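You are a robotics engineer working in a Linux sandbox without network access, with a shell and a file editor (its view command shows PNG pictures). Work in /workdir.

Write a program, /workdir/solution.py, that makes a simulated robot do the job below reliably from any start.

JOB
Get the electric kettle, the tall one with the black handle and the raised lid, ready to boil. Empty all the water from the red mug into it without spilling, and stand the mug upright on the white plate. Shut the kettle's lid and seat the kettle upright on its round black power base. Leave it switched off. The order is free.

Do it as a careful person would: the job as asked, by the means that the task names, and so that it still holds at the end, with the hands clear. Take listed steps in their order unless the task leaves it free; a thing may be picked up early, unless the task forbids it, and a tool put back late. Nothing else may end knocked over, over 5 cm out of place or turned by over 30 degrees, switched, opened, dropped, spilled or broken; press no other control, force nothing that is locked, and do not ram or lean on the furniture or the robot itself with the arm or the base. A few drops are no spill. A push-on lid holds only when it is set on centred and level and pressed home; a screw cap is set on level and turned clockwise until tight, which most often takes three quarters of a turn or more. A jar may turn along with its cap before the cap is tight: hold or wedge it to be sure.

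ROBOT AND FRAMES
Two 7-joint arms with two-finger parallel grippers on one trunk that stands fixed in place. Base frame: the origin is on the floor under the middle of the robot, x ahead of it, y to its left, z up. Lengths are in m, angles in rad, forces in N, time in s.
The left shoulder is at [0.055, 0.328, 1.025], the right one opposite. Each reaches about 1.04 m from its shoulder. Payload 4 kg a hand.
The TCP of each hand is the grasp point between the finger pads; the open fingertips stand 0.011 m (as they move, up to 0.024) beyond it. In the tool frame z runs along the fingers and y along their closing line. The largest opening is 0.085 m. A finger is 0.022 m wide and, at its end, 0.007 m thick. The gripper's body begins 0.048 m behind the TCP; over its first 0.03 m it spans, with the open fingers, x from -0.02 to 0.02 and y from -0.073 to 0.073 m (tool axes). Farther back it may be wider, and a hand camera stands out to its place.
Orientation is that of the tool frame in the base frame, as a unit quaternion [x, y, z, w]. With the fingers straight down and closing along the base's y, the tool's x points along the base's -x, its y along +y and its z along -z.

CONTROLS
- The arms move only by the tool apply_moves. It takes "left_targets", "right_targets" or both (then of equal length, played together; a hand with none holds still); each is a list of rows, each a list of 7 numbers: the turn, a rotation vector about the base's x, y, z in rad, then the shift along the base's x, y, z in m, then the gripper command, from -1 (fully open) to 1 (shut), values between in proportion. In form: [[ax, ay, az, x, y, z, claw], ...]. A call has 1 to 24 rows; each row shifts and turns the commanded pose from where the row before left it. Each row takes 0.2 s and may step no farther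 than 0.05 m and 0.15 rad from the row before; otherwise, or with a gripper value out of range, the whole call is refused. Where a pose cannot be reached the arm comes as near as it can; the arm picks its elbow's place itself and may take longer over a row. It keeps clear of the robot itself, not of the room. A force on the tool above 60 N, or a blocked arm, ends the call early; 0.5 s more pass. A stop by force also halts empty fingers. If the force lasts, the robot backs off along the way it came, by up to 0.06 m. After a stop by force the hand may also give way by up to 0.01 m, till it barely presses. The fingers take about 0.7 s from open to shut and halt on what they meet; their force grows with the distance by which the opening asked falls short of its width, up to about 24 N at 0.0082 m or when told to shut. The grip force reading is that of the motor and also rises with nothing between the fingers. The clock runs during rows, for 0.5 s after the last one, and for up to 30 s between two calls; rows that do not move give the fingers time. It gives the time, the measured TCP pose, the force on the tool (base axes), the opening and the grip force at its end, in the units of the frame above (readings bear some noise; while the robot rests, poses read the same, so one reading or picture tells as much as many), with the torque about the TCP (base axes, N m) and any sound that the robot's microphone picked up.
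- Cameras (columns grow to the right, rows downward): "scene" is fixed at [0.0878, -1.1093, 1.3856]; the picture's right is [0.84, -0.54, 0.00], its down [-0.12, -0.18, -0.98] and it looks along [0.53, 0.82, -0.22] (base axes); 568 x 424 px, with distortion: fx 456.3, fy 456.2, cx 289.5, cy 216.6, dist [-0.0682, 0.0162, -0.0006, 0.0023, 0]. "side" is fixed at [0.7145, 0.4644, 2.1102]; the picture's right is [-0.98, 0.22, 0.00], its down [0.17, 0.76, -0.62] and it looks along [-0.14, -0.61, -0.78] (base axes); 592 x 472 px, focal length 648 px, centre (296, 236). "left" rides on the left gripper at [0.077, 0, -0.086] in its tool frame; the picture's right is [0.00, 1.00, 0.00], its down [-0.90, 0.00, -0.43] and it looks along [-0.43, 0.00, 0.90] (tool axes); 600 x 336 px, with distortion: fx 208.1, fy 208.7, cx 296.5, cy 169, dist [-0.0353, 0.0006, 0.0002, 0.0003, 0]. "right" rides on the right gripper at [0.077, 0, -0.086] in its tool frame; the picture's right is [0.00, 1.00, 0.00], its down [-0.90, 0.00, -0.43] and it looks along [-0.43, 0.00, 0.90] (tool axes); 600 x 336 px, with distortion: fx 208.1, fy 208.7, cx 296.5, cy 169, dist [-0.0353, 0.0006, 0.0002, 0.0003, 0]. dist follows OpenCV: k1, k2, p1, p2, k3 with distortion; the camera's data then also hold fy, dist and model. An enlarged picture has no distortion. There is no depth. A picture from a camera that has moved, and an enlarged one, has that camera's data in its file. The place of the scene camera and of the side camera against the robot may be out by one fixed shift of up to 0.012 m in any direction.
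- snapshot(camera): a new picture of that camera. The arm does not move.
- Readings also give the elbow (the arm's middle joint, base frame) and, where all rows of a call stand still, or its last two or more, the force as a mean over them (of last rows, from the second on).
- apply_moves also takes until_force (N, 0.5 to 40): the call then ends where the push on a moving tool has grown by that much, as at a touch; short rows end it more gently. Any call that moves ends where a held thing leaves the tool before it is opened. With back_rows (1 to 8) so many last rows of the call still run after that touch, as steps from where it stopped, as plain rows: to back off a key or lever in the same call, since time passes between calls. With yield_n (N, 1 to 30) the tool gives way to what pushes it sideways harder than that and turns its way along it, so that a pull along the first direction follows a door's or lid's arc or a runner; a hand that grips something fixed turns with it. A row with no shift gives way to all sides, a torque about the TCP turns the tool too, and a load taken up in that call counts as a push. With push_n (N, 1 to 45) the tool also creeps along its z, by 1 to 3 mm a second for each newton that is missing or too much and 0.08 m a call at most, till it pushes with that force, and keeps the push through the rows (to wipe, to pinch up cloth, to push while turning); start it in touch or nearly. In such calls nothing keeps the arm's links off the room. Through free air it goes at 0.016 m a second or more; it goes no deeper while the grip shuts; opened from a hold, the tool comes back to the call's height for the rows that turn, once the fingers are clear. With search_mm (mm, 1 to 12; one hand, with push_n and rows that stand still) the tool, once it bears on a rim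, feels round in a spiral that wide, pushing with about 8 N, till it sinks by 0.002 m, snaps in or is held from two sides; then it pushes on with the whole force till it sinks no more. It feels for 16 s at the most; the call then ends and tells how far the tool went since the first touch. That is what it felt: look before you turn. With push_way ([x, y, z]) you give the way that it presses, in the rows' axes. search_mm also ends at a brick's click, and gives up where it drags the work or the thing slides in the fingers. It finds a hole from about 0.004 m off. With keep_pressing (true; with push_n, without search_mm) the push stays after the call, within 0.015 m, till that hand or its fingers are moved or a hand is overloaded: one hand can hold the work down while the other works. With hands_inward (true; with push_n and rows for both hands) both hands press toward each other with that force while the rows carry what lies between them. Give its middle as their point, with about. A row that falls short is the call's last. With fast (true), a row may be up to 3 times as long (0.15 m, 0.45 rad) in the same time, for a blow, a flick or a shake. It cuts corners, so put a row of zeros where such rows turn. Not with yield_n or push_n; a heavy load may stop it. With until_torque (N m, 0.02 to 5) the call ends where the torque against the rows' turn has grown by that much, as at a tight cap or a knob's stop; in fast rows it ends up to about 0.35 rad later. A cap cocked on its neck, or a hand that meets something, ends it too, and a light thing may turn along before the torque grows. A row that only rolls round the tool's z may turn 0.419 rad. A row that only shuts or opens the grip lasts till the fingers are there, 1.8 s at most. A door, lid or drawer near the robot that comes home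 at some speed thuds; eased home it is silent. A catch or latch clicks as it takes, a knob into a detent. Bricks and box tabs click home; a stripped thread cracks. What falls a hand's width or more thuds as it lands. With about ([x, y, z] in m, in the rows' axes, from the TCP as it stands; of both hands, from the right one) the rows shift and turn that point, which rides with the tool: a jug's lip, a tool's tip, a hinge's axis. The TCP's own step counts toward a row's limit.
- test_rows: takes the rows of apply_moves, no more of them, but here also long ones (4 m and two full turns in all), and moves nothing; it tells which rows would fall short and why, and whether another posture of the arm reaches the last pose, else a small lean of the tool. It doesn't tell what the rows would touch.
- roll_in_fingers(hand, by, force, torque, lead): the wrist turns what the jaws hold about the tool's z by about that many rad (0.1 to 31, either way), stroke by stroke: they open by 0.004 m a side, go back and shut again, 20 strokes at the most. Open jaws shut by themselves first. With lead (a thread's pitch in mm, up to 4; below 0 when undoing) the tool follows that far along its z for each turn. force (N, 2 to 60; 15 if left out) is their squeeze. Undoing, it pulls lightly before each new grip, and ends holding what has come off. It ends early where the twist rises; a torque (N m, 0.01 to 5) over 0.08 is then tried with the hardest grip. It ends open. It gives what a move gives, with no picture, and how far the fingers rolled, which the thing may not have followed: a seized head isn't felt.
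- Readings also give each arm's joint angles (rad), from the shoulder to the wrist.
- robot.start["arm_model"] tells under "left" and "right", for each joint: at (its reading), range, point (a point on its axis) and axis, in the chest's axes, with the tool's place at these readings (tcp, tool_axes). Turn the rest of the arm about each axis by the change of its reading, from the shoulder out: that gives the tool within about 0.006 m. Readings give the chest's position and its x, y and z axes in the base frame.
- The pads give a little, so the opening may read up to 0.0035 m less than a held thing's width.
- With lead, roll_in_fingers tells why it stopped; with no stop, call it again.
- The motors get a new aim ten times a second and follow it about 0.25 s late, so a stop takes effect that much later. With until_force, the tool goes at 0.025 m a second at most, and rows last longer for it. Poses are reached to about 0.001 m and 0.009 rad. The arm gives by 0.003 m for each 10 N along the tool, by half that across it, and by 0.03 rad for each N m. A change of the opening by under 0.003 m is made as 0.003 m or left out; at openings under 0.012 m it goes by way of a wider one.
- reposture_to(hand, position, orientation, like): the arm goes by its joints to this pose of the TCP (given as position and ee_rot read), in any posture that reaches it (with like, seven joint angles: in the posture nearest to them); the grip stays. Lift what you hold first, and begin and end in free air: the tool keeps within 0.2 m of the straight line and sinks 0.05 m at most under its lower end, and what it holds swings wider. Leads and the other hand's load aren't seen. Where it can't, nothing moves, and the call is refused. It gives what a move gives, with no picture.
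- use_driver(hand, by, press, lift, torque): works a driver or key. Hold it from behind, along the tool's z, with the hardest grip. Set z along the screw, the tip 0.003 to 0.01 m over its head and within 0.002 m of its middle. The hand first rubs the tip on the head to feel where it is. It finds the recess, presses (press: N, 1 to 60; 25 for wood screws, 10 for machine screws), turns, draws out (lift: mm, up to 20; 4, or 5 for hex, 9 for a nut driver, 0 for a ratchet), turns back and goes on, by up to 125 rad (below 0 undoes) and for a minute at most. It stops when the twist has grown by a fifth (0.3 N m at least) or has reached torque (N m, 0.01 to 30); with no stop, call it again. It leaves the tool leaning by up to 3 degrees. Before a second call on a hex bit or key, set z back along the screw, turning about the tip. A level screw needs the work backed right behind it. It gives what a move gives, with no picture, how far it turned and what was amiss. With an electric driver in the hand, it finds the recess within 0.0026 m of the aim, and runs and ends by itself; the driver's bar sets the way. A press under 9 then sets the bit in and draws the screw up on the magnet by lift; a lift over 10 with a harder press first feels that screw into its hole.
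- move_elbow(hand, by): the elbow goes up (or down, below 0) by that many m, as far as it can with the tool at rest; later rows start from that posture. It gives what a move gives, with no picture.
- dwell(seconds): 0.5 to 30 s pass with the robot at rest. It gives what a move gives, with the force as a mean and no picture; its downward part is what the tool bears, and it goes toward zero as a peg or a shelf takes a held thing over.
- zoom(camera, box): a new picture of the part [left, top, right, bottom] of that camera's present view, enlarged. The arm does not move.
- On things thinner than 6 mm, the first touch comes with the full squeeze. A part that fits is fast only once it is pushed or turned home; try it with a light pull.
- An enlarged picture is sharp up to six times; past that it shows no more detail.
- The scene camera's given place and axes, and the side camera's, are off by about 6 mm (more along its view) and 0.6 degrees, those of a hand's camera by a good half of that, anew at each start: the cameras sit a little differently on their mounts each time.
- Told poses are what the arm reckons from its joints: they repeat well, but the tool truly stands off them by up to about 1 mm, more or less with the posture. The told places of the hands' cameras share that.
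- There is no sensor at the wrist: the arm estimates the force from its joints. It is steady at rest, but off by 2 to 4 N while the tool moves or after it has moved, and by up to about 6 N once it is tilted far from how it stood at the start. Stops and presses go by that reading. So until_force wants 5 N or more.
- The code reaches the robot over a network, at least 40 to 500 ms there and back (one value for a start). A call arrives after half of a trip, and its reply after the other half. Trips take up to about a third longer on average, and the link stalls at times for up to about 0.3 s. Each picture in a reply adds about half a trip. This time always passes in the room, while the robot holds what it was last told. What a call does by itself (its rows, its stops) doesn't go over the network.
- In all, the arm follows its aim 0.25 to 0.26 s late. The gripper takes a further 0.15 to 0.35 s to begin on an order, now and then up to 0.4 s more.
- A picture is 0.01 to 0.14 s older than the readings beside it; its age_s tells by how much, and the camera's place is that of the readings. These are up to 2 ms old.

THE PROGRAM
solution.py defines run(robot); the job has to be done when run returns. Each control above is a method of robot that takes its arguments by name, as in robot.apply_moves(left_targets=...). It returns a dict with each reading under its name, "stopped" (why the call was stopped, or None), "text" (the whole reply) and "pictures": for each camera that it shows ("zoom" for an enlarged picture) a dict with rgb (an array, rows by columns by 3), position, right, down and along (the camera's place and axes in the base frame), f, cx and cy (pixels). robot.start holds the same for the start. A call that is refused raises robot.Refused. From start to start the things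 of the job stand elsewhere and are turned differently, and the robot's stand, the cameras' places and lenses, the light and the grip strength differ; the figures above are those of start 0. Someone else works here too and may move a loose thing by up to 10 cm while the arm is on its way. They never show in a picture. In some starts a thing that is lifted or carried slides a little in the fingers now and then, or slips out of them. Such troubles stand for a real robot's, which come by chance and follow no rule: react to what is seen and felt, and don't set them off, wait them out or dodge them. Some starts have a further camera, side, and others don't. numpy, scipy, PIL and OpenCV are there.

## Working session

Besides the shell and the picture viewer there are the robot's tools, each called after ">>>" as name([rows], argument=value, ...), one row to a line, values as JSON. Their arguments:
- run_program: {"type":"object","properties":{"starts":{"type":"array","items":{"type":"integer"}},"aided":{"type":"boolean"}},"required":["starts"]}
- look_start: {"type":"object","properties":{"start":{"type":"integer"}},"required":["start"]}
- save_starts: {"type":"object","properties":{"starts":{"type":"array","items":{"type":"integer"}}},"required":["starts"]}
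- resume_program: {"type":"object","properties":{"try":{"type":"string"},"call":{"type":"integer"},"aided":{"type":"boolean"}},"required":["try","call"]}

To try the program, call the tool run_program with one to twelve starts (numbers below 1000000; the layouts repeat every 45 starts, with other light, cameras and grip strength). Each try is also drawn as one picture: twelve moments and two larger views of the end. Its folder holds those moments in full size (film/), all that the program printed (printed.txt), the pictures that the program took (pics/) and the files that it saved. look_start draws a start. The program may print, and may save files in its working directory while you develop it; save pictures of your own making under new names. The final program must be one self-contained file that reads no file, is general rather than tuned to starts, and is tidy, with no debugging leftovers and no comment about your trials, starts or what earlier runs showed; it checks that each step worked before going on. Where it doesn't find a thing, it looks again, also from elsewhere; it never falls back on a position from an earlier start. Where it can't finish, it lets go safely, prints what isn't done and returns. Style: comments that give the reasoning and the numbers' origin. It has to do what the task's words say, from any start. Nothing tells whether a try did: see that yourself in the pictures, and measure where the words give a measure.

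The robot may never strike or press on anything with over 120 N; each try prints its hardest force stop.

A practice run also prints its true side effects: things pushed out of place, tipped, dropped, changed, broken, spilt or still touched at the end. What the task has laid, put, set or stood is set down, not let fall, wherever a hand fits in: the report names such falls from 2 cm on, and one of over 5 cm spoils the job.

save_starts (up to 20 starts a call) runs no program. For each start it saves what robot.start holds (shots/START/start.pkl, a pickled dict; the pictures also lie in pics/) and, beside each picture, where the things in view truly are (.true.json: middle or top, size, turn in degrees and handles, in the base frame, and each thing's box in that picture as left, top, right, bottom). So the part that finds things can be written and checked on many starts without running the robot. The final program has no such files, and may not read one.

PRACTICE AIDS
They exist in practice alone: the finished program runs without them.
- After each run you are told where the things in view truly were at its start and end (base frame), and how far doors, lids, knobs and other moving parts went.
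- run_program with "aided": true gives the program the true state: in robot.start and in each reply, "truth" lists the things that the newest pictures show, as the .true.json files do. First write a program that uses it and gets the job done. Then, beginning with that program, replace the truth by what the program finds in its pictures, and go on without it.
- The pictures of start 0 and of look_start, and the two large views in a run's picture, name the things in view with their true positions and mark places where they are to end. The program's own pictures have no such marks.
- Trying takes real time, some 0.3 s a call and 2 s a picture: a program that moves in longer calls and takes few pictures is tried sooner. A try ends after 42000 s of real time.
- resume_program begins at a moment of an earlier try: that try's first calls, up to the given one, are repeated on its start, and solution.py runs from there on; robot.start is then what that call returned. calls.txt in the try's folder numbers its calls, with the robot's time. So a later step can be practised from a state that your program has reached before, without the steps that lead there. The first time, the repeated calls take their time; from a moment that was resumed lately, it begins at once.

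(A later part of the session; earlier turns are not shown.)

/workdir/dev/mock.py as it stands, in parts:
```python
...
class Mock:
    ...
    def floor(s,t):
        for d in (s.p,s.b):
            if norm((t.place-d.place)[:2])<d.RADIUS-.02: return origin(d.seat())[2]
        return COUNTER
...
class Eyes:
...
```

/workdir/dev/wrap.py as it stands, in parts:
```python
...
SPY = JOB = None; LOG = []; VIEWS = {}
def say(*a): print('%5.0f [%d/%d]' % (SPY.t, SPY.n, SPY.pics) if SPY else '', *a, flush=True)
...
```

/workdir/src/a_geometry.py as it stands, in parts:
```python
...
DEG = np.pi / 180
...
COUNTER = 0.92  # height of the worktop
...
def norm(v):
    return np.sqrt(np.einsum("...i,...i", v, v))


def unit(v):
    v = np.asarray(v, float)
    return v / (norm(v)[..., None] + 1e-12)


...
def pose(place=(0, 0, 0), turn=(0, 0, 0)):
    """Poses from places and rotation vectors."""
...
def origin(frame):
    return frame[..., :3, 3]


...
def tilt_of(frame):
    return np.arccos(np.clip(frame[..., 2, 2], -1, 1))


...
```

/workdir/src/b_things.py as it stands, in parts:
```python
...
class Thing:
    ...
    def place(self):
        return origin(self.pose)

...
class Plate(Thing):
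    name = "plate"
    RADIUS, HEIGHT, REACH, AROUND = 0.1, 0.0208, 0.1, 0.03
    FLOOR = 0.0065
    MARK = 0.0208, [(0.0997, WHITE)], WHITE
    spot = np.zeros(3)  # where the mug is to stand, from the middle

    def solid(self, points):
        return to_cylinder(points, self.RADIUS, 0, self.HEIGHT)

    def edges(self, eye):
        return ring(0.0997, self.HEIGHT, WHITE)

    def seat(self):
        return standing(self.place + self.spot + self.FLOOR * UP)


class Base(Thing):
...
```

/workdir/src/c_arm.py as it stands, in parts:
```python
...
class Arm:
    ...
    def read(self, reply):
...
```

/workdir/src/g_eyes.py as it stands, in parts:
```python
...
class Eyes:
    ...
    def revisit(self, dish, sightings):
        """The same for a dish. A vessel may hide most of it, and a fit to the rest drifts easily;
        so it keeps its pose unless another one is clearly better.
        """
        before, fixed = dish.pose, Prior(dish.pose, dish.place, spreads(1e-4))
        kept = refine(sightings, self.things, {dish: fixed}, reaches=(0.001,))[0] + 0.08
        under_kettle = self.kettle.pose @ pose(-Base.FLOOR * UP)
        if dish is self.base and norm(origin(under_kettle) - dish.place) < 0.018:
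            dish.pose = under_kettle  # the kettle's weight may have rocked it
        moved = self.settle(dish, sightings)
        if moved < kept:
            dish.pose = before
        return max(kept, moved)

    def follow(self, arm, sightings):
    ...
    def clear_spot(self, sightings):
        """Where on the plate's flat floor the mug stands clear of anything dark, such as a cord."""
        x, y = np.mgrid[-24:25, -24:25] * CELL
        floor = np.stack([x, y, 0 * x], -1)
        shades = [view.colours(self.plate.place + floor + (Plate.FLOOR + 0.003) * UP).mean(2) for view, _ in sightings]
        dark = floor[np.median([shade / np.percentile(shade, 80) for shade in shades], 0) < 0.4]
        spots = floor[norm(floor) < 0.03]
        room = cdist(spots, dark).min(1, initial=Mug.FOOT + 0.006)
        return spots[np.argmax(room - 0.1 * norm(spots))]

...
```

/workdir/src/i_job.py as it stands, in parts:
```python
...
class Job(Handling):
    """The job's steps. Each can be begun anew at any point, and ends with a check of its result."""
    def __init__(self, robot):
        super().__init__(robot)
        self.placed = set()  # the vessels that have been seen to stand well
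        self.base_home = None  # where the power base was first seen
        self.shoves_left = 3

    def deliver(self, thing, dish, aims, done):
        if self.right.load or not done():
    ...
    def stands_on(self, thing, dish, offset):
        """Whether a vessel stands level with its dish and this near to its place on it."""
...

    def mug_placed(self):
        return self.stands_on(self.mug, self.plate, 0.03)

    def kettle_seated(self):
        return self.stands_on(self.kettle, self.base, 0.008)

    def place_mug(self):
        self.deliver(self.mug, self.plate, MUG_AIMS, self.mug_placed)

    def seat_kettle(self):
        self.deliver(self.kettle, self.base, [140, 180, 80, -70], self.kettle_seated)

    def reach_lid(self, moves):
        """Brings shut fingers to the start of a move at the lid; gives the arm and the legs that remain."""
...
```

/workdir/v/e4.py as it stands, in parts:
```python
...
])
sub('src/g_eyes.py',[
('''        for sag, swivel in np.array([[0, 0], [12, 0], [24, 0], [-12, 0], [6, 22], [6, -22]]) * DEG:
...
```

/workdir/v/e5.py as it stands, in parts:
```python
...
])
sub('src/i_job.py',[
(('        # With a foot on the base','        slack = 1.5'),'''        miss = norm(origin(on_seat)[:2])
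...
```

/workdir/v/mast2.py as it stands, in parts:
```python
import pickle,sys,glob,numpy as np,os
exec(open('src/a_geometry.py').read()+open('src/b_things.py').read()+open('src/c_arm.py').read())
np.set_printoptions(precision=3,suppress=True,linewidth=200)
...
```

```bash
cd /workdir && cp -r src old/src_run033 && python3 - <<'E'
def sub(f,a,b):
    s=open(f).read(); assert s.count(a)==1,(f,a,s.count(a)); open(f,'w').write(s.replace(a,b))
sub('src/g_eyes.py','''        so it keeps its pose unless another one is clearly better.
        """
''','''        so it keeps its pose unless another one is clearly better. A kettle that stands clear of the
        worktop at the base's place is itself proof of the base, however little of that shows.
        """
''')
sub('src/g_eyes.py','''        if dish is self.base and norm(origin(under_kettle) - dish.place) < 0.018:
            dish.pose = under_kettle  # the kettle's weight may have rocked it
''','''        propped = self.kettle.place[2] > COUNTER + Base.FLOOR / 2
        covered = dish is self.base and propped and norm(origin(under_kettle) - dish.place) < 0.018
        if covered:
            dish.pose = under_kettle  # the kettle's weight may have rocked it
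''')
sub('src/g_eyes.py','        return max(kept, moved)\n','        return 1 if covered else max(kept, moved)\n')
sub('src/g_eyes.py','spots = floor[norm(floor) < 0.03]','spots = floor[norm(floor) < Plate.PLAY]')
sub('src/b_things.py','''    FLOOR = 0.0065
''','''    FLOOR = 0.0065
    PLAY = 0.03  # this far from the middle the mug's foot is still on the flat floor
''')
sub('src/i_job.py','''        self.shoves_left = 3
''','''        self.shoves_left = 3
        self.doubts_left = 4  # how often a slight lean of the mug is refused; each new try at it takes two
''')
sub('src/i_job.py','''    def mug_placed(self):
        return self.stands_on(self.mug, self.plate, 0.03)
''','''    def mug_placed(self):
        """A mug that leans has a foot on something, such as the cord; the free side is the one that it leans to."""
        mug, plate = self.mug, self.plate
        placed = self.stands_on(mug, plate, 0.03)
        offset = (mug.place - plate.place) * [1, 1, 0]
        if norm(offset) < Plate.PLAY + 0.01 and tilt_of(mug.pose) > 4 * DEG:  # a level one reads 2 degrees at most
            spot = offset + 0.025 * unit(mug.pose[:3, 2] * [1, 1, 0])
            plate.spot = unit(spot) * min(norm(spot), Plate.PLAY)
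            if self.doubts_left:
                self.doubts_left -= 1
                return False
        return placed
''')
E
diff -r old/src_run033 src; grep -n "def unit" -A4 src/a_geometry.py; cat dev/build.sh dev/mk.sh; sed -n 1,200p dev/mock.py
```

```text
diff -r old/src_run033/b_things.py src/b_things.py
192a193
>     PLAY = 0.03  # this far from the middle the mug's foot is still on the flat floor
diff -r old/src_run033/g_eyes.py src/g_eyes.py
114c114,115
<         so it keeps its pose unless another one is clearly better.
---
>         so it keeps its pose unless another one is clearly better. A kettle that stands clear of the
>         worktop at the base's place is itself proof of the base, however little of that shows.
119c120,122
<         if dish is self.base and norm(origin(under_kettle) - dish.place) < 0.018:
---
>         propped = self.kettle.place[2] > COUNTER + Base.FLOOR / 2
>         covered = dish is self.base and propped and norm(origin(under_kettle) - dish.place) < 0.018
>         if covered:
124c127
<         return max(kept, moved)
---
>         return 1 if covered else max(kept, moved)
177c180
<         spots = floor[norm(floor) < 0.03]
---
>         spots = floor[norm(floor) < Plate.PLAY]
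diff -r old/src_run033/i_job.py src/i_job.py
15a16
>         self.doubts_left = 4  # how often a slight lean of the mug is refused; each new try at it takes two
113c114,124
<         return self.stands_on(self.mug, self.plate, 0.03)
---
>         """A mug that leans has a foot on something, such as the cord; the free side is the one that it leans to."""
>         mug, plate = self.mug, self.plate
>         placed = self.stands_on(mug, plate, 0.03)
>         offset = (mug.place - plate.place) * [1, 1, 0]
>         if norm(offset) < Plate.PLAY + 0.01 and tilt_of(mug.pose) > 4 * DEG:  # a level one reads 2 degrees at most
>             spot = offset + 0.025 * unit(mug.pose[:3, 2] * [1, 1, 0])
>             plate.spot = unit(spot) * min(norm(spot), Plate.PLAY)
>             if self.doubts_left:
>                 self.doubts_left -= 1
>                 return False
>         return placed
32:def unit(v):
33-    v = np.asarray(v, float)
34-    return v / (norm(v)[..., None] + 1e-12)
35-
36-
#!/bin/bash
# usage: build.sh [extra dev files...]   -> solution.py
cd /workdir; cat src/*.py "$@" > solution.py; python3 -m py_compile solution.py
#!/bin/bash
cd /workdir; dev/build.sh
(timeout 560 python3 dev/mock.py "$1[::2]" $2 > v/o1.txt 2>&1 & timeout 560 python3 dev/mock.py "$1[1::2]" $2 > v/o2.txt 2>&1; wait); cat v/o1.txt v/o2.txt | cut -c1-${3:-420}
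import sys,pickle,time,glob,os,traceback
os.environ.setdefault('OMP_NUM_THREADS','1'); os.environ.setdefault('OPENBLAS_NUM_THREADS','1')
sys.path.insert(0,'/workdir/dev')
exec(compile(''.join(open(f).read() for f in sorted(glob.glob('/workdir/src/*.py'))),'/workdir/solution.py','exec'))
from lay import layout
np.set_printoptions(precision=3,suppress=True,linewidth=170)
class Refused(Exception): pass
class Mock:
    Refused=Refused
    def __init__(s,n,seed=0,jit=0,move=False):
        s.start=pickle.load(open(f'/workdir/shots/{n}/start.pkl','rb')); s.rng=np.random.default_rng(seed*100+n); L=layout(n)
        s.T=m,k,p,b=Mug(),Kettle(),Plate(),Base(); s.m,s.k,s.p,s.b=s.T
        m.pose=standing(L['M'],L['my']+(s.rng.uniform(-3.2,3.2) if jit else 0)); k.pose=standing(L['K'],L['ky']+(s.rng.uniform(-3.2,3.2) if jit else 0)); p.pose=standing([*L['P'][:2],.92]); b.pose=standing([*L['B'][:2],.92])
        if jit:
            while s.clash(m) or s.clash(k): m.pose=standing(L['M'],s.rng.uniform(-3.2,3.2)); k.pose=standing(L['K'],s.rng.uniform(-3.2,3.2))
        s.A={x:Arm(s,x) for x in('right','left')}; s.t=0; s.log=[]; s.held={}; s.press=0; s.latched=False; s.poured=0; s.hits={}; s.move=move; s.calls=0; s.rep=0; s.tq=0; s.ez=2; s.L=L
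    def clash(s,t,room=.004):
        h=placed_spheres(t.hull(),t.pose) if t.HANDLE is not None else spheres(t.place+circle(t.RADIUS-.005,.01,24),.005)
        return any((o.distance(h[:,:3])-h[:,3]).min()<room for o in s.T if o is not t)
    def reply(s,text='',stopped=None):
        r=dict(text=text,stopped=stopped,time=s.t); s.calls+=1
        for x,a in s.A.items():
            r.update({x+'_position':origin(a.pose),x+'_ee_rot':Rotation.from_matrix(a.pose[:3,:3]).as_quat(),x+'_joint angles':a.angles,x+'_ft_force':[0,0,s.press-(s.held[x][0].WEIGHT if x in s.held and s.held[x][0].bottom(s.held[x][0].pose)>s.floor(s.held[x][0])+.001 else 0)],x+'_finger_gap':a.gap})
        return r
    def floor(s,t):
        for d in (s.p,s.b):
            if norm((t.place-d.place)[:2])<d.RADIUS-.02: return origin(d.seat())[2]
        return COUNTER
    def check(s,x):
        a=s.A[x]; s.ez=min(s.ez,a.chain.links(a.angles)[4,2]); h=a.hull(); ld=s.held.get(x)
        for t in s.T:
            if ld and ld[0] is t: continue
            d=(t.distance(h[:,:3])-h[:,3]).min()
            if d<-.002 and not (t is s.k and a.gap<.002): s.hit('hand-'+t.name,d)
            if ld:
                g=placed_spheres(ld[0].hull(),ld[0].pose); d=(t.distance(g[:,:3])-g[:,3]).min()
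                if d<-.001 and not (t in(s.p,s.b) and s.floor(ld[0])>COUNTER): s.hit(ld[0].name+'-'+t.name,d)
    def hit(s,w,d): w=w+'@'+s.stage; s.hits[w]=min(s.hits.get(w,0),round(d*1000))
    def disturb(s):
        t=s.T[s.rng.integers(4)]
        if any(h[0] is t for h in s.held.values()) or (t is s.p and s.floor(s.m)>COUNTER) or (t is s.b and s.floor(s.k)>COUNTER): return
        old=t.pose; o=s.L['o']
        for _ in range(50):
            t.pose=shifted(old,s.rng.uniform(.04,.1)*heading(s.rng.uniform(0,6.3)))
            if not s.clash(t,.01) and o[0]-.15+t.RADIUS*.8<t.place[0]<o[0]+.44-t.RADIUS and s.floor(t)==(COUNTER if t.HANDLE is not None else s.floor(t)) and all((t.distance(a.hull()[:,:3])-a.hull()[:,3]).min()>.05 for a in s.A.values()):
                s.move=False; s.log.append('MOVED '+t.name); return
        t.pose=old
    def apply_moves(s,until_force=None,**k):
        (key,rows),=k.items(); x=key.split('_')[0]; a=s.A[x]; cmd=a.pose; text=''; s.t+=.7; assert 1<=len(rows)<=24
        if s.move and s.t>25 and s.rng.random()<.06: s.disturb()
        for r in rows:
            r=np.array(r); assert norm(r[:3])<=.15 and norm(r[3:6])<=.05,r
            s.t+=max(.2,norm(r[3:6])/.025 if until_force else 0); new=shifted(turned(cmd,origin(cmd),r[:3]),r[3:6]); gap=(1-r[6])/2*OPEN
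            tip=apply(new,np.array([[0,0,fingertip(0)]]))[0]
            if a.gap<.002 and s.k.lid>.5 and s.k.distance(tip[None])[0]<.004 and tip[2]>1.15: s.k.lid=3*DEG
            if a.gap<.002 and s.b.overlaps(s.p) and s.b.distance(tip[None])[0]<.012: s.b.pose=standing(s.p.place+.181*unit(s.b.place-s.p.place)); s.log.append('SHOVED')
            knob=apply(s.k.pose@s.k.lid_frame(),Kettle.KNOB[None])[0]
            if a.gap<.002 and s.k.lid<.5 and norm((tip-knob)[:2])<.015 and tip[2]<knob[2]+.004 and r[5]<0:
                if until_force: return s.reply('','force')
                s.press+=4
                if s.press>20 and not s.latched: s.latched=True; text+='\nheard: click'; s.k.lid=0
                continue
            if r[5]>0: s.press=0
            cmd=new; q,e=a.chain.solve(a.angles[None],cmd,8); a.angles=q[0]; a.pose=cmd if e[0]<.004 else a.chain.forward(q)[0][0]
            if x not in s.held and gap<a.gap-.003 and gap<.001:
                for t in (s.m,s.k):
                    if to_polyline(apply(inverse(t.pose),origin(a.pose)[None]),t.HANDLE)[0]<.014: s.held[x]=[t,inverse(a.pose)@t.pose,s.rng.uniform(2,20 if t is s.m else 7)*DEG,0]; a.gap=t.GRIP.width if t is s.m or abs((a.pose[:3,1])[2])>.25 else .026
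                if x not in s.held and norm((origin(a.pose)-s.m.place)[:2])<.01 and a.pose[2,3]<1.02: s.held[x]=[s.m,inverse(a.pose)@s.m.pose,0,0]; a.gap=.078
            if x in s.held and gap>a.gap:
                t=s.held.pop(x)[0]; fall=t.bottom(t.pose)-s.floor(t)
                if fall>.004 or tilt_of(t.pose)>.1: s.log.append('FALL %s %.3f %.0f'%(t.name,fall,tilt_of(t.pose)/DEG))
                t.pose=standing([*t.place[:2],s.floor(t)],yaw_of(t.pose))
            if x not in s.held: a.gap=gap
            else:
                H=s.held[x]; t=H[0]
                if t is s.k and a.gap>.03:
                    if len(H)<5: H+=[0,np.array([s.rng.uniform(-14,-8),0,s.rng.uniform(11,15)])*DEG*np.sign(H[1][2,1])/50]
                    while H[4]<50 and np.sign(H[1][2,1])*(a.pose@H[1])[2,1]>(.015+.0004*H[4]): H[4]+=1; H[1]=H[1]@turned(np.eye(4),t.GRIP.place,H[5])
                def at(sag):
                    f=a.pose@H[1]; return turned(f,origin(a.pose),-sag*f[:3,1])
                while H[3]<H[2] and t.bottom(at(H[3]+.005))>s.floor(t): H[3]+=.005
                while H[3]>0 and t.bottom(at(H[3]))<s.floor(t) and tilt_of(at(H[3]-.005))<tilt_of(at(H[3])): H[3]-=.005
                t.pose=at(H[3])
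                if t is s.k and t.bottom(t.pose)>s.floor(t)+.005: s.tq=max(s.tq,a.chain.strain(a.angles[None],17,apply(t.pose,np.array([[.01,0,.08]])))[0])
                if t is s.m:
                    lip=apply(t.pose,circle(.039,.095,36)); lip=lip[lip[:,2].argmin()]; over=norm((lip-s.k.place)[:2])
                    if tilt_of(t.pose)>max(s.poured,25*DEG):
                        s.poured=tilt_of(t.pose)
                        if over>.035: s.log.append('SPILL %.3f %.0f'%(over,s.poured/DEG))
                if t.bottom(t.pose)<s.floor(t)-.002:
                    if until_force: return s.reply('','force')
                    s.hit('floor',t.bottom(t.pose)-s.floor(t))
            s.check(x)
        return s.reply(text)
    def dwell(s,seconds): s.t+=seconds; return s.reply()
    def test_rows(s,**k):
        (key,rows),=k.items(); a=s.A[key.split('_')[0]]; cmd=a.pose; P=[]; assert len(rows)<=24
        for r in rows: cmd=shifted(turned(cmd,origin(cmd),r[:3]),r[3:6]); P.append(cmd)
        q=a.angles[None]
        for g in P:
            q,e=a.chain.solve(q,g,12)
            if e[0]>.004: return s.reply('would fall short')
        return s.reply()
    def reposture_to(s,hand,position,orientation,like):
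        a=s.A[hand]; g=pose(position,Rotation.from_quat(orientation).as_rotvec()); q,e=a.chain.solve(np.array(like)[None],g,30); s.t+=8; s.rep+=1
        if e[0]>.004: raise Refused()
        a.angles,a.pose=q[0],g; return s.reply()
class Eyes:
    def __init__(s,robot,arms,things): s.r,s.arms,s.things=robot,arms,things; s.hands={a:a for a in arms}
    def hunt(s,t): pass
    def glance(s,c): s.r.t+=3
    def calibrate(s): s.r.t+=8
    def identify(s,t): return s.look(t)
    def look(s,t,spin=False):
        T=s.r.T[s.things.index(t)]; t.pose=shifted(T.pose,s.r.rng.normal(size=3)*[.0007,.0007,0]); s.r.t+=1.5
        for a in s.arms:
            if a.load is t: a.hold=inverse(a.pose)@t.pose
        return True
    def lid_raised(s): s.things[1].lid=Kettle.RAISED if s.r.k.lid>.5 else 0; return s.things[1].lid>0
def wrapped(cls,name,r):
    f=getattr(cls,name)
    def g(s,*a,**k):
        old=R.stage; R.stage=name
        if name=='swivel': y=yaw_of(a[0].pose)
        try:
            out=f(s,*a,**k)
            if name=='swivel': R.log.append('%s:%s %d>%d'%(a[1][0].arm.side[0],a[0].name[:3],y/DEG,yaw_of(a[0].pose)/DEG))
            if name=='arranged': R.log.append('c%.1f'%out[0].cost if out else 'c-')
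            return out
        finally: R.stage=old
    setattr(cls,name,g)
for n in ('swivel','arranged','take','lift','convey','set_down','release','back_out','rise','travel','empty_mug','shut_lid','put_back'): wrapped(Job,n,None)
_go=Planner.go_on
def go_on(s,arm,uses):
    p=_go(s,arm,uses); R.log.append('g%.1f'%p[0].cost if p else 'g-'); return p
Planner.go_on=go_on
_init=Retry.__init__
Retry.__init__=lambda s,m:(R.log.append('RETRY(%s)'%m),_init(s,m))[1]
if __name__=='__main__':
  seed=int(sys.argv[2]) if len(sys.argv)>2 else 0
  for n in eval(sys.argv[1]):
    R=Mock(n,seed,jit=seed>0,move=seed>1); R.stage=''; t0=time.time(); my,ky=yaw_of(R.m.pose)/DEG,yaw_of(R.k.pose)/DEG
    import io,contextlib; o=io.StringIO()
    try:
        with contextlib.redirect_stdout(o): run(R)
    except Exception: print(traceback.format_exc()[-700:])
    ok=R.latched and R.poured>100*DEG and norm((R.m.place-R.p.place)[:2])<.03 and norm((R.k.place-R.b.place)[:2])<.008
    print('%2d %s m%d k%d t%.0f+%.0f rep%d d%.2f tq%.2f ez%.2f'%(n,'ok ' if ok else 'BAD',my,ky,R.t,time.time()-t0,R.rep,norm((R.b.place-R.A['right'].chain.shoulder)[:2]),R.tq,R.ez),' '.join(R.log),R.hits or '','' if ok else o.getvalue().strip(),flush=True)
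```

```bash
cd /workdir && dev/mk.sh "[0,1,15,36,37,39]" 0 200; cat > dev/force.py <<'E'

_spot = Eyes.clear_spot
def clear_spot(s, sightings):
    spot = _spot(s, sightings)
    forced = int(SPY.start['pictures']['right']['rgb'].sum()) % 3 == 0
    say('   clear spot', spot, 'FORCED to middle' if forced else '')
    return 0 * spot if forced else spot
Eyes.clear_spot = clear_spot
_mp = Job.mug_placed
def mug_placed(s):
    out = _mp(s); say('   mug_placed', out, 'spot', s.plate.spot, 'doubts', s.doubts_left); return out
Job.mug_placed = mug_placed
E
dev/build.sh dev/wrap.py dev/force.py
```

```text
 0 ok  m126 k-170 t387+60 rep6 d0.80 tq0.88 ez1.27 r:ket -170>109 r:mug 126>-49 c2.0 g0.7 g1.1 c0.9 c0.2 c1.8 g0.7  
15 ok  m89 k123 t339+33 rep4 d0.70 tq0.80 ez1.31 r:mug 89>-50 c2.5 g0.8 g1.7 c0.9 c0.2 c1.4 g0.2  
37 ok  m94 k96 t460+32 rep6 d0.84 tq1.00 ez1.26 c2.1 g0.9 r:ket 59>159 c2.3 g1.7 g- RETRY(no way found to carry it on) c7.4 g6.5 c0.7 c0.2 c2.3 g0.7  
 1 ok  m-165 k-167 t326+35 rep3 d0.65 tq0.79 ez1.34 r:mug -165>-50 c3.2 g1.7 g1.8 c0.6 c0.2 c1.5 g0.3  
36 ok  m131 k-119 t348+28 rep5 d0.78 tq0.90 ez1.23 r:ket -119>-29 c2.8 g1.7 g1.8 c1.2 c0.4 c2.1 g1.0  
39 ok  m-89 k-89 t499+122 rep6 d0.70 tq0.95 ez1.21 r:ket -89>-10 r:ket -10>10 l:ket 10>59 r:mug -89>-50 c2.8 g0.8 g1.4 c0.7 c0.2 l:ket 59>79 c1.0 g0.5  
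```

>>> run_program(starts=[177346,46,91,136], aided=true)

```text
start 177346: the program ran to its end; ended at 728 s after 1029 calls; force stops 0; side effects: none; picture: runs/035_start177346/film.png
truly, at the start (base frame, m): mug middle [0.465, -0.202, 0.967], turned -165.0 degrees; electric kettle middle [0.538, -0.034, 1.031], turned -167.0 degrees; side plate middle [0.511, -0.388, 0.93], turned -175.0 degrees; kettle lid middle [0.519, -0.039, 1.195], turned to 81.9 degrees (shut 0.0, open 82.0); kettle base middle [0.701, -0.396, 0.94], turned -124.0 degrees; hob screw middle [0.536, 0.3, 0.923], turned -87.0 degrees; hob screw middle [0.54, 0.39, 0.928], turned -90.0 degrees; hob screw middle [0.562, 0.332, 0.923], turned 47.0 degrees; insulating tape middle [0.55, 0.17, 0.929], turned -90.0 degrees; blanking cap middle [0.57, 0.52, 0.944], turned -90.0 degrees; gas union middle [0.57, 0.52, 0.935], turned -90.0 degrees; kettle cord middle [0.663, -0.293, 0.944]; hob screw middle [0.654, 0.37, 0.932], turned -90.0 degrees; kettle switch middle [0.472, -0.049, 0.942], turned to -0.0 degrees (shut 0.0, open 14.0); screw dish middle [0.67, 0.37, 0.933], turned -90.0 degrees; hob screw middle [0.68, 0.356, 0.932], turned -90.0 degrees
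truly, at the end (base frame, m): mug middle [0.47, -0.419, 0.976], turned -174.0 degrees; electric kettle middle [0.538, -0.034, 1.031], turned -167.0 degrees; side plate middle [0.511, -0.388, 0.93], turned -175.0 degrees; kettle lid middle [0.519, -0.039, 1.195], turned to 81.9 degrees (shut 0.0, open 82.0); kettle base middle [0.702, -0.396, 0.941], turned -124.0 degrees; hob screw middle [0.562, 0.332, 0.923], turned 47.0 degrees; blanking cap middle [0.57, 0.52, 0.944], turned -90.0 degrees
truly, parts that move: kettle lid turns from 0 (shut) to 82 (open) degrees: 81.9 at the start, 81.9 to 81.9 on the way, 81.9 at the end; kettle switch turns from 0 (shut) to 14 (open) degrees: -0 at the start, -0 to -0 on the way, 0 at the end; tool drawer slides from 0 (shut) to 420 (open) mm: 0 at the start, 0 to 0 on the way, 0 at the end; microwave door turns from 0 (shut) to 95 (open) degrees: 0 at the start, 0 to 0 on the way, 0 at the end; extension switch turns from -10 (shut) to 10 (open) degrees: 10 at the start, 10 to 10 on the way, 10 at the end

start 46: the program ran to its end; ended at 383 s after 490 calls; force stops 0; side effects: none; picture: runs/035_start46/film.png
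truly, at the start (base frame, m): mug middle [0.465, -0.202, 0.967], turned -165.0 degrees; electric kettle middle [0.538, -0.034, 1.031], turned -167.0 degrees; side plate middle [0.511, -0.388, 0.93], turned -175.0 degrees; kettle lid middle [0.519, -0.039, 1.195], turned to 81.9 degrees (shut 0.0, open 82.0); kettle base middle [0.702, -0.398, 0.94], turned -123.0 degrees; hob screw middle [0.536, 0.3, 0.923], turned -87.0 degrees; hob screw middle [0.54, 0.39, 0.928], turned -90.0 degrees; hob screw middle [0.562, 0.332, 0.923], turned 47.0 degrees; insulating tape middle [0.55, 0.17, 0.929], turned -90.0 degrees; blanking cap middle [0.57, 0.52, 0.944], turned -90.0 degrees; gas union middle [0.57, 0.52, 0.935], turned -90.0 degrees; kettle cord middle [0.663, -0.295, 0.944]; hob screw middle [0.654, 0.37, 0.932], turned -90.0 degrees; kettle switch middle [0.472, -0.049, 0.942], turned to -0.0 degrees (shut 0.0, open 14.0); screw dish middle [0.67, 0.37, 0.933], turned -90.0 degrees; hob screw middle [0.68, 0.356, 0.932], turned -90.0 degrees
truly, at the end (base frame, m): mug middle [0.49, -0.423, 0.974], turned -150.0 degrees; electric kettle middle [0.727, -0.38, 1.054], turned 64.0 degrees; side plate middle [0.511, -0.388, 0.93], turned -175.0 degrees; kettle lid middle [0.724, -0.413, 1.161], turned to -0.0 degrees (shut 0.0, open 82.0); kettle base middle [0.705, -0.397, 0.939], turned -118.0 degrees; microwave door middle [0.575, -0.863, 1.11], turned to 0.0 degrees (shut 0.0, open 95.0); blanking cap middle [0.57, 0.52, 0.944], turned -90.0 degrees
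truly, parts that move: kettle lid turns from 0 (shut) to 82 (open) degrees: 81.9 at the start, -0 to 82 on the way, -0 at the end; kettle switch turns from 0 (shut) to 14 (open) degrees: -0 at the start, -0 to -0 on the way, -0 at the end; tool drawer slides from 0 (shut) to 420 (open) mm: 0 at the start, 0 to 0 on the way, 0 at the end; microwave door turns from 0 (shut) to 95 (open) degrees: 0 at the start, 0 to 0 on the way, 0 at the end; extension switch turns from -10 (shut) to 10 (open) degrees: 10 at the start, 10 to 10 on the way, 10 at the end

start 91: the program ran to its end; ended at 299 s after 397 calls; force stops 0; side effects: none; picture: runs/035_start91/film.png
truly, at the start (base frame, m): mug middle [0.465, -0.202, 0.967], turned -165.0 degrees; electric kettle middle [0.538, -0.034, 1.031], turned -167.0 degrees; side plate middle [0.511, -0.388, 0.93], turned -175.0 degrees; kettle lid middle [0.519, -0.039, 1.195], turned to 81.9 degrees (shut 0.0, open 82.0); kettle base middle [0.717, -0.415, 0.939], turned -131.0 degrees; hob screw middle [0.536, 0.3, 0.923], turned -87.0 degrees; hob screw middle [0.54, 0.39, 0.928], turned -90.0 degrees; hob screw middle [0.562, 0.332, 0.923], turned 47.0 degrees; insulating tape middle [0.55, 0.17, 0.929], turned -90.0 degrees; blanking cap middle [0.57, 0.52, 0.944], turned -90.0 degrees; gas union middle [0.57, 0.52, 0.935], turned -90.0 degrees; hob screw middle [0.654, 0.37, 0.932], turned -90.0 degrees; kettle cord middle [0.667, -0.3, 0.946]; kettle switch middle [0.472, -0.049, 0.942], turned to -0.0 degrees (shut 0.0, open 14.0); screw dish middle [0.67, 0.37, 0.933], turned -90.0 degrees; hob screw middle [0.68, 0.356, 0.932], turned -90.0 degrees
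truly, at the end (base frame, m): mug middle [0.49, -0.417, 0.974], turned -70.0 degrees; electric kettle middle [0.713, -0.399, 1.055], turned 126.0 degrees; side plate middle [0.511, -0.388, 0.93], turned -175.0 degrees; kettle lid middle [0.736, -0.43, 1.16], turned to -0.0 degrees (shut 0.0, open 82.0); kettle base middle [0.72, -0.417, 0.938], turned -131.0 degrees; microwave door middle [0.575, -0.863, 1.11], turned to 0.0 degrees (shut 0.0, open 95.0); hob screw middle [0.536, 0.3, 0.923], turned -87.0 degrees; blanking cap middle [0.57, 0.52, 0.944], turned -90.0 degrees
truly, parts that move: kettle lid turns from 0 (shut) to 82 (open) degrees: 81.9 at the start, -0 to 81.9 on the way, -0 at the end; kettle switch turns from 0 (shut) to 14 (open) degrees: -0 at the start, -0 to -0 on the way, -0 at the end; tool drawer slides from 0 (shut) to 420 (open) mm: 0 at the start, 0 to 0 on the way, 0 at the end; microwave door turns from 0 (shut) to 95 (open) degrees: 0 at the start, 0 to 0 on the way, 0 at the end; extension switch turns from -10 (shut) to 10 (open) degrees: 10 at the start, 10 to 10 on the way, 10 at the end

start 136: the program ran to its end; ended at 997 s after 1106 calls; force stops 0; side effects: none; picture: runs/035_start136/film.png
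truly, at the start (base frame, m): mug middle [0.465, -0.202, 0.967], turned -165.0 degrees; electric kettle middle [0.538, -0.034, 1.031], turned -167.0 degrees; side plate middle [0.511, -0.388, 0.93], turned -175.0 degrees; kettle lid middle [0.519, -0.039, 1.195], turned to 81.9 degrees (shut 0.0, open 82.0); kettle base middle [0.703, -0.402, 0.94], turned -126.0 degrees; hob screw middle [0.536, 0.3, 0.923], turned -87.0 degrees; hob screw middle [0.54, 0.39, 0.928], turned -90.0 degrees; hob screw middle [0.562, 0.332, 0.923], turned 47.0 degrees; insulating tape middle [0.55, 0.17, 0.929], turned -90.0 degrees; blanking cap middle [0.57, 0.52, 0.944], turned -90.0 degrees; gas union middle [0.57, 0.52, 0.935], turned -90.0 degrees; hob screw middle [0.654, 0.37, 0.932], turned -90.0 degrees; kettle cord middle [0.664, -0.296, 0.943]; kettle switch middle [0.472, -0.049, 0.942], turned to -0.0 degrees (shut 0.0, open 14.0); screw dish middle [0.67, 0.37, 0.933], turned -90.0 degrees; hob screw middle [0.68, 0.356, 0.932], turned -90.0 degrees
truly, at the end (base frame, m): mug middle [0.476, -0.415, 0.974], turned -169.0 degrees; electric kettle middle [0.697, -0.383, 1.056], turned 123.0 degrees; side plate middle [0.511, -0.389, 0.93], turned -175.0 degrees; kettle lid middle [0.719, -0.416, 1.161], turned to -0.0 degrees (shut 0.0, open 82.0); kettle base middle [0.704, -0.403, 0.938], turned -126.0 degrees; microwave door middle [0.575, -0.863, 1.11], turned to 0.0 degrees (shut 0.0, open 95.0); blanking cap middle [0.57, 0.52, 0.944], turned -90.0 degrees
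truly, parts that move: kettle lid turns from 0 (shut) to 82 (open) degrees: 81.9 at the start, -0 to 81.9 on the way, -0 at the end; kettle switch turns from 0 (shut) to 14 (open) degrees: -0 at the start, -0 to -0 on the way, -0 at the end; tool drawer slides from 0 (shut) to 420 (open) mm: 0 at the start, 0 to 0 on the way, 0 at the end; microwave door turns from 0 (shut) to 95 (open) degrees: 0 at the start, 0 to 0 on the way, 0 at the end; extension switch turns from -10 (shut) to 10 (open) degrees: 10 at the start, 10 to 10 on the way, 10 at the end
```

```bash
cd /workdir; for r in 177346 136 46 91; do echo "=== $r"; grep -v "look \|exit \| > " runs/035_start$r/out.txt | awk '/place_mug|clear spot/{p=1} p' | cut -c1-150 | grep -v "begin\|lift\|release\|set_down\|convey\|go_on\|stands_on" | head -90; done
```

```text
=== 177346
   25 [42/32]    clear spot [-0.024 -0.003 -0.   ] FORCED to middle
   25 [42/32]    identify plate ok a0.96/655 e(-1 1 -0) t0/0 old  0.2s #6
   25 [42/32]    identify power base ok a0.64/1171 e(-1 1 0) t8/8 old  0.4s #7
   25 [42/32]    spot [-0. -0. -0.]
   25 [42/32] clear_plate
   25 [42/32] empty_mug
   25 [66/56] swivel mug 
   25 [66/56]    plan right cost 1.1 az 15 pitch 89
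   98 [106/81]    plan right cost 3.2 az 49 pitch 35
  150 [164/125]    end pose: tilt 112 yaw -11 [ 0.043 -0.074  0.322] q [ 0.1  0.3  0.   1.2 -0.9  1.1  1.6]
  150 [168/129]    lid True 81.9 #33
  167 [176/133] place_mug
  191 [202/154]    end pose: tilt 0 yaw -160 [ 0.    -0.     0.006] q [ 1.4  1.8  2.2  2.3 -1.   0.9 -0.3]
  211 [229/174]    on seat [-0.001 -0.001  0.008] tilt 15.5 False
  211 [229/174]    mug_placed False spot [-0.011 -0.024  0.   ] doubts 3
  211 [229/174] RETRY the mug does not stand well on the plate [ 1. -2. -2.] 0.0243
  211 [229/174] place_mug
  211 [237/182]    on seat [0.01  0.023 0.008] tilt 15.6 False
  211 [237/182]    mug_placed False spot [-0.011 -0.024  0.   ] doubts 2
  211 [252/197] swivel mug 
  211 [252/197]    plan right cost 1.1 az 63 pitch 74
  259 [294/225]    plan right cost 2.5 az -69 pitch 46
  297 [345/264] RETRY the mug has slid in the fingers [ 2. -3. -4.] 0.0123
  297 [345/264] place_mug
  308 [370/285]    end pose: tilt 0 yaw -170 [-0.011 -0.024  0.006] q [ 1.4  0.9  1.3  2.1  0.6  0.8 -2. ]
  327 [397/305]    on seat [0.001 0.001 0.005] tilt 9.8 False
  327 [397/305]    mug_placed False spot [-0.013 -0.027  0.   ] doubts 1
  327 [397/305] RETRY the mug does not stand well on the plate [ 1. -2. -1.] 0.0236
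  327 [397/305] place_mug
  327 [405/313]    on seat [0.002 0.004 0.005] tilt 9.8 False
  327 [405/313]    mug_placed False spot [-0.013 -0.027  0.   ] doubts 0
  327 [420/328]    plan right cost 2.2 az -68 pitch 42
  371 [471/366] RETRY the mug has slid in the fingers [ 1. -1. -6.] 0.0123
  371 [471/366] place_mug
  381 [496/387]    end pose: tilt 0 yaw -170 [-0.013 -0.027  0.006] q [ 1.4  0.8  1.3  2.2  0.6  0.8 -2. ]
  401 [523/407]    on seat [0.001 0.002 0.005] tilt 9.6 False
  401 [523/407]    mug_placed False spot [-0.014 -0.027  0.   ] doubts 0
  401 [523/407] RETRY the mug does not stand well on the plate [ 2. -2. -3.] 0.0243
  401 [523/407] place_mug
  401 [531/415]    on seat [0.002 0.002 0.005] tilt 9.6 False
  401 [531/415]    mug_placed False spot [-0.014 -0.027  0.   ] doubts 0
  401 [546/430]    plan right cost 2.5 az -67 pitch 41
  444 [597/468] RETRY the mug has slid in the fingers [ 1. -3. -4.] 0.0123
  444 [597/468] place_mug
  454 [622/489]    end pose: tilt 0 yaw -170 [-0.014 -0.027  0.006] q [ 1.4  0.8  1.3  2.2  0.6  0.8 -2.1]
  474 [649/509]    on seat [0.    0.003 0.005] tilt 9.4 False
  474 [649/509]    mug_placed False spot [-0.015 -0.026  0.   ] doubts 0
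  474 [649/509] RETRY the mug does not stand well on the plate [ 2. -4. -3.] 0.0243
  474 [649/509] place_mug
  474 [657/517]    on seat [0.001 0.002 0.005] tilt 9.4 False
  474 [657/517]    mug_placed False spot [-0.015 -0.026  0.   ] doubts 0
  474 [672/532]    plan right cost 2.7 az -68 pitch 41
  521 [722/570] RETRY the mug has slid in the fingers [ 1. -3. -6.] 0.0123
  521 [722/570] place_mug
  531 [747/591]    end pose: tilt 0 yaw -160 [-0.015 -0.026  0.006] q [ 0.9  0.4  0.5  2.3  1.2  1.1 -2.7]
  550 [774/611]    on seat [0.    0.002 0.005] tilt 9.8 False
  550 [774/611]    mug_placed False spot [-0.016 -0.025  0.   ] doubts 0
  550 [774/611] RETRY the mug does not stand well on the plate [ 1. -3. -2.] 0.0243
  550 [774/611] place_mug
  550 [782/619]    on seat [0.002 0.001 0.005] tilt 9.8 False
  550 [782/619]    mug_placed False spot [-0.016 -0.025  0.   ] doubts 0
  550 [797/634] swivel mug 
  550 [797/634]    plan right cost 1.3 az 52 pitch 79
  598 [835/658]    plan right cost 2.8 az -73 pitch 41
  635 [884/695] RETRY the mug has slid in the fingers [ 1. -3. -5.] 0.0123
  635 [884/695] place_mug
  644 [909/716]    end pose: tilt 0 yaw -170 [-0.016 -0.025  0.006] q [ 1.4  0.8  1.3  2.2  0.6  0.8 -2. ]
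  664 [936/736]    on seat [-0.     0.003  0.005] tilt 9.5 False
  664 [936/736]    mug_placed False spot [-0.017 -0.025  0.   ] doubts 0
  664 [936/736] RETRY the mug does not stand well on the plate [ 1. -2. -3.] 0.0243
  664 [936/736] place_mug
  664 [944/744]    on seat [0.001 0.002 0.005] tilt 9.5 False
  664 [944/744]    mug_placed False spot [-0.017 -0.025  0.   ] doubts 0
  664 [959/759]    plan right cost 2.7 az -67 pitch 41
  706 [1010/797] RETRY the mug has slid in the fingers [ 1. -3. -5.] 0.0123
Traceback (most recent call last):
  File "solution.py", line 2156, in work
    try: _work(s, steps)
         ~~~~~^^^^^^^^^^
  File "solution.py", line 2044, in work
    self.attempt(open_steps[0])
    ~~~~~~~~~~~~^^^^^^^^^^^^^^^
  File "solution.py", line 2037, in attempt
    raise Failed(reason)
<run_path>.Failed: the mug has slid in the fingers
Not done: place mug, shut lid, seat kettle (the mug has slid in the fingers).
  706 [1010/797] put_back right F [ 1. -3. -5.] gap 0.0123
  728 [1029/809] end
=== 136
   33 [41/32]    clear spot [0. 0. 0.] 
   33 [41/32]    identify plate ok a0.94/669 e(-0 0 0) t0/0 old  0.2s #6
   33 [41/32]    identify power base ok a0.60/968 e(-0 -1 -0) t7/8 old  0.3s #7
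   33 [41/32]    spot [0. 0. 0.]
   33 [41/32] clear_plate
   33 [41/32] empty_mug
   33 [65/56] swivel mug 
   33 [65/56]    plan right cost 1.1 az 14 pitch 89
  108 [101/77]    plan right cost 3.3 az 49 pitch 35
  166 [162/118]    end pose: tilt 112 yaw -12 [ 0.042 -0.074  0.322] q [ 0.   0.4 -0.   1.2 -0.9  1.1  1.6]
  166 [165/121]    lid True 81.9 #33
  183 [173/125] place_mug
  208 [193/139] RETRY stopped in row 18 (right hand): the arm was blocked (upper arm on something outside); the commanded pose is now the measured one
  208 [193/139] place_mug
  218 [218/160]    end pose: tilt 0 yaw -170 [-0.    -0.     0.006] q [-1.9 -1.8 -1.   2.  -0.9  1.1 -0.6]
  239 [245/180]    on seat [ 0.    -0.001  0.008] tilt 15.2 False
  239 [245/180]    mug_placed False spot [-0.01  -0.024  0.   ] doubts 3
  239 [245/180] RETRY the mug does not stand well on the plate [-0. -1.  0.] 0.0245
  239 [245/180] place_mug
  239 [253/188]    on seat [0.01  0.023 0.008] tilt 15.2 False
  239 [253/188]    mug_placed False spot [-0.01  -0.023  0.   ] doubts 2
  239 [268/203]    plan right cost 2.6 az -63 pitch 35
  300 [326/248] RETRY the mug has slid in the fingers [-2. -0. -3.] 0.0123
  300 [326/248] place_mug
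  310 [351/269]    end pose: tilt 0 yaw -160 [-0.01  -0.023  0.006] q [ 0.5  0.4 -0.1  2.3 -1.9 -1.4  0.4]
  332 [378/289]    on seat [0.    0.002 0.005] tilt 10.4 False
  332 [378/289]    mug_placed False spot [-0.014 -0.026  0.   ] doubts 1
  332 [378/289] RETRY the mug does not stand well on the plate [-2. -0. -1.] 0.0245
  332 [378/289] place_mug
  332 [386/297]    on seat [0.005 0.005 0.005] tilt 10.4 False
  332 [386/297]    mug_placed False spot [-0.014 -0.026  0.   ] doubts 0
  332 [401/312] swivel mug 
  332 [401/312]    plan right cost 1.2 az 54 pitch 79
  395 [442/340]    plan right cost 2.5 az -72 pitch 42
  438 [492/378] RETRY the mug has slid in the fingers [-1. -0. -2.] 0.0119
  438 [492/378] place_mug
  449 [517/399]    end pose: tilt 0 yaw -170 [-0.014 -0.026  0.006] q [ 1.4  0.8  1.3  2.2  0.6  0.8 -2. ]
  470 [544/419]    on seat [0.001 0.002 0.005] tilt 9.4 False
  470 [544/419]    mug_placed False spot [-0.015 -0.026  0.   ] doubts 0
  470 [544/419] RETRY the mug does not stand well on the plate [-1.  0. -0.] 0.0245
  470 [544/419] place_mug
  470 [552/427]    on seat [0.001 0.002 0.005] tilt 9.4 False
  470 [552/427]    mug_placed False spot [-0.015 -0.026  0.   ] doubts 0
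  470 [567/442]    plan right cost 2.5 az -68 pitch 41
  522 [617/480] RETRY the mug has slid in the fingers [-2. -1. -4.] 0.0123
  522 [617/480] place_mug
  534 [642/501]    end pose: tilt 0 yaw -160 [-0.015 -0.026  0.006] q [ 0.9  0.4  0.4  2.3  1.2  1.1 -2.7]
  556 [669/521]    on seat [-0.     0.002  0.004] tilt 8.7 True
  556 [669/521]    mug_placed True spot [-0.013 -0.027  0.   ] doubts 0
  556 [669/521] shut_lid
  556 [676/528]    plan right cost 0.3 az 15 pitch 40
  577 [699/544]    lid False 2.9 #145
  577 [699/544]    plan right cost 0.2 az 30 pitch 65
  596 [721/556] seat_kettle
  596 [729/564]    on seat [-0.133  0.374 -0.047] tilt 3.5 False
  596 [745/580]    plan right cost 1.5 az 99 pitch 22
  656 [797/620]    end pose: tilt 4 yaw 120 [ 0.001 -0.001  0.016] q [-1.   0.4 -0.8  1.9  1.4 -0.6 -0.4]
  680 [824/640]    on seat [ 0.003  0.003 -0.002] tilt 3.1 True
  686 [826/640] place_mug
  686 [834/648]    on seat [-0.003  0.002  0.008] tilt 15.1 False
  686 [834/648]    mug_placed False spot [-0.018 -0.024  0.   ] doubts 0
  686 [850/664] swivel mug 
  686 [850/664]    plan right cost 1.4 az 52 pitch 76
  751 [892/692] swivel mug 
  751 [892/692]    plan right cost 1.2 az 127 pitch 89
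  805 [930/716] swivel mug 
  805 [930/716]    plan right cost 1.1 az -22 pitch 89
  856 [972/743] swivel mug 
  856 [972/743]    plan right cost 1.0 az 147 pitch 90
  906 [1012/768]    plan right cost 1.7 az -81 pitch 25
  957 [1070/813]    end pose: tilt 0 yaw -170 [-0.018 -0.024  0.006] q [ 1.4  0.8  1.2  2.2 -2.4 -0.9  0.9]
  978 [1097/833]    on seat [ 0.001  0.    -0.   ] tilt 0.3 True
  978 [1097/833]    mug_placed True spot [-0.018 -0.024  0.   ] doubts 0
  994 [1098/833] seat_kettle
  994 [1106/841]    on seat [ 0.003  0.002 -0.002] tilt 2.6 True
Done: mug emptied and on the plate, lid shut, kettle on its base.
  994 [1106/841] end
=== 46
   23 [43/33]    clear spot [-0.006 -0.027 -0.   ] 
   23 [43/33]    identify plate ok a0.96/647 e(-2 -0 0) t0/0 old  0.2s #6
   23 [43/33]    identify power base ok a0.64/1347 e(-3 -1 1) t8/8 old  0.4s #7
   23 [43/33]    spot [-0.006 -0.027 -0.   ]
   23 [43/33] clear_plate
   23 [43/33] empty_mug
   23 [67/57] swivel mug 
   23 [67/57]    plan right cost 1.1 az 14 pitch 89
   85 [106/81] swivel kettle 
   85 [106/81]    plan right cost 3.0 az 99 pitch 50
  136 [148/109]    plan right cost 2.0 az 50 pitch 35
  187 [209/157]    end pose: tilt 112 yaw -50 [ 0.055 -0.065  0.307] q [ 0.1  0.1 -0.1  1.8 -1.3  0.3  1.9]
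  187 [213/161]    lid True 81.8 #40
  205 [221/165] place_mug
  223 [247/186]    end pose: tilt 0 yaw -150 [-0.006 -0.027  0.006] q [-0.2  0.6 -1.   2.4  1.5  1.7 -2.8]
  240 [274/206]    on seat [ 0.001 -0.    -0.   ] tilt 0.3 True
  240 [274/206]    mug_placed True spot [-0.006 -0.027 -0.   ] doubts 4
  240 [274/206] shut_lid
  240 [281/213]    plan left cost 0.6 az -60 pitch 40
  258 [305/228]    lid False 3.0 #58
  258 [305/228]    plan right cost 0.2 az -0 pitch 65
  280 [331/240] seat_kettle
  280 [339/248]    on seat [-0.137  0.374 -0.05 ] tilt 3.8 False
  280 [355/264]    plan right cost 1.7 az -26 pitch 8
  328 [397/295] RETRY the kettle has slid in the fingers [ -2.   5. -16.] 0.0388
  328 [397/295] seat_kettle
  338 [420/314] RETRY the kettle has slid in the fingers [ -2.   2. -14.] 0.0388
  338 [420/314] seat_kettle
  346 [445/335]    end pose: tilt 4 yaw 60 [ 0.002 -0.002  0.016] q [ 0.5  0.6  0.2  1.6 -1.4 -0.9  1.3]
  370 [473/354]    on seat [-0.005  0.002  0.003] tilt 4.5 True
  380 [474/354] place_mug
  380 [482/362]    on seat [ 0.001 -0.    -0.   ] tilt 0.3 True
  380 [482/362]    mug_placed True spot [-0.006 -0.027 -0.   ] doubts 4
  380 [482/362] seat_kettle
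  380 [490/370]    on seat [-0.005  0.003  0.004] tilt 4.3 True
Done: mug emptied and on the plate, lid shut, kettle on its base.
  380 [490/370] end
=== 91
   24 [43/33]    clear spot [-0.027 -0.012 -0.   ] 
   24 [43/33]    identify plate ok a0.95/658 e(-2 -1 0) t0/0 old  0.2s #6
   24 [43/33]    identify power base ok a0.64/1345 e(-3 -2 -1) t6/6 old  0.4s #7
   24 [43/33]    spot [-0.027 -0.012 -0.   ]
   24 [43/33] clear_plate
   24 [43/33] empty_mug
   24 [67/57] swivel mug 
   24 [67/57]    plan right cost 1.1 az 14 pitch 89
   88 [106/81]    plan right cost 3.2 az 50 pitch 35
  136 [161/122]    end pose: tilt 112 yaw -11 [ 0.043 -0.074  0.322] q [ 0.1  0.4  0.   1.  -0.7  1.2  1.5]
  136 [164/125]    lid True 81.9 #33
  150 [172/129] place_mug
  165 [199/151]    end pose: tilt 0 yaw -70 [-0.027 -0.012  0.007] q [-0.8  0.4  0.2  2.2 -1.5  1.3  2.6]
  182 [226/171]    on seat [-0.    -0.001 -0.   ] tilt 0.1 True
  182 [226/171]    mug_placed True spot [-0.027 -0.012 -0.   ] doubts 4
  182 [226/171] shut_lid
  182 [234/179]    plan right cost 0.6 az -0 pitch 40
  205 [256/195]    lid False 3.0 #51
  205 [256/195]    plan right cost 0.2 az 30 pitch 65
  222 [278/206] seat_kettle
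  222 [286/214]    on seat [-0.145  0.388 -0.044] tilt 2.9 False
  222 [301/229]    plan right cost 1.2 az 99 pitch 14
  270 [352/268]    end pose: tilt 3 yaw 120 [ 0.001 -0.001  0.016] q [-1.   0.5 -0.8  1.9  1.4 -0.7 -0.3]
  292 [379/287]    on seat [0.006 0.001 0.005] tilt 0.6 True
  296 [381/287] place_mug
  296 [389/295]    on seat [-0.    -0.001 -0.   ] tilt 0.4 True
  296 [389/295]    mug_placed True spot [-0.027 -0.012 -0.   ] doubts 4
  296 [389/295] seat_kettle
  296 [397/303]    on seat [0.006 0.001 0.005] tilt 0.6 True
Done: mug emptied and on the plate, lid shut, kettle on its base.
  296 [397/303] end
```

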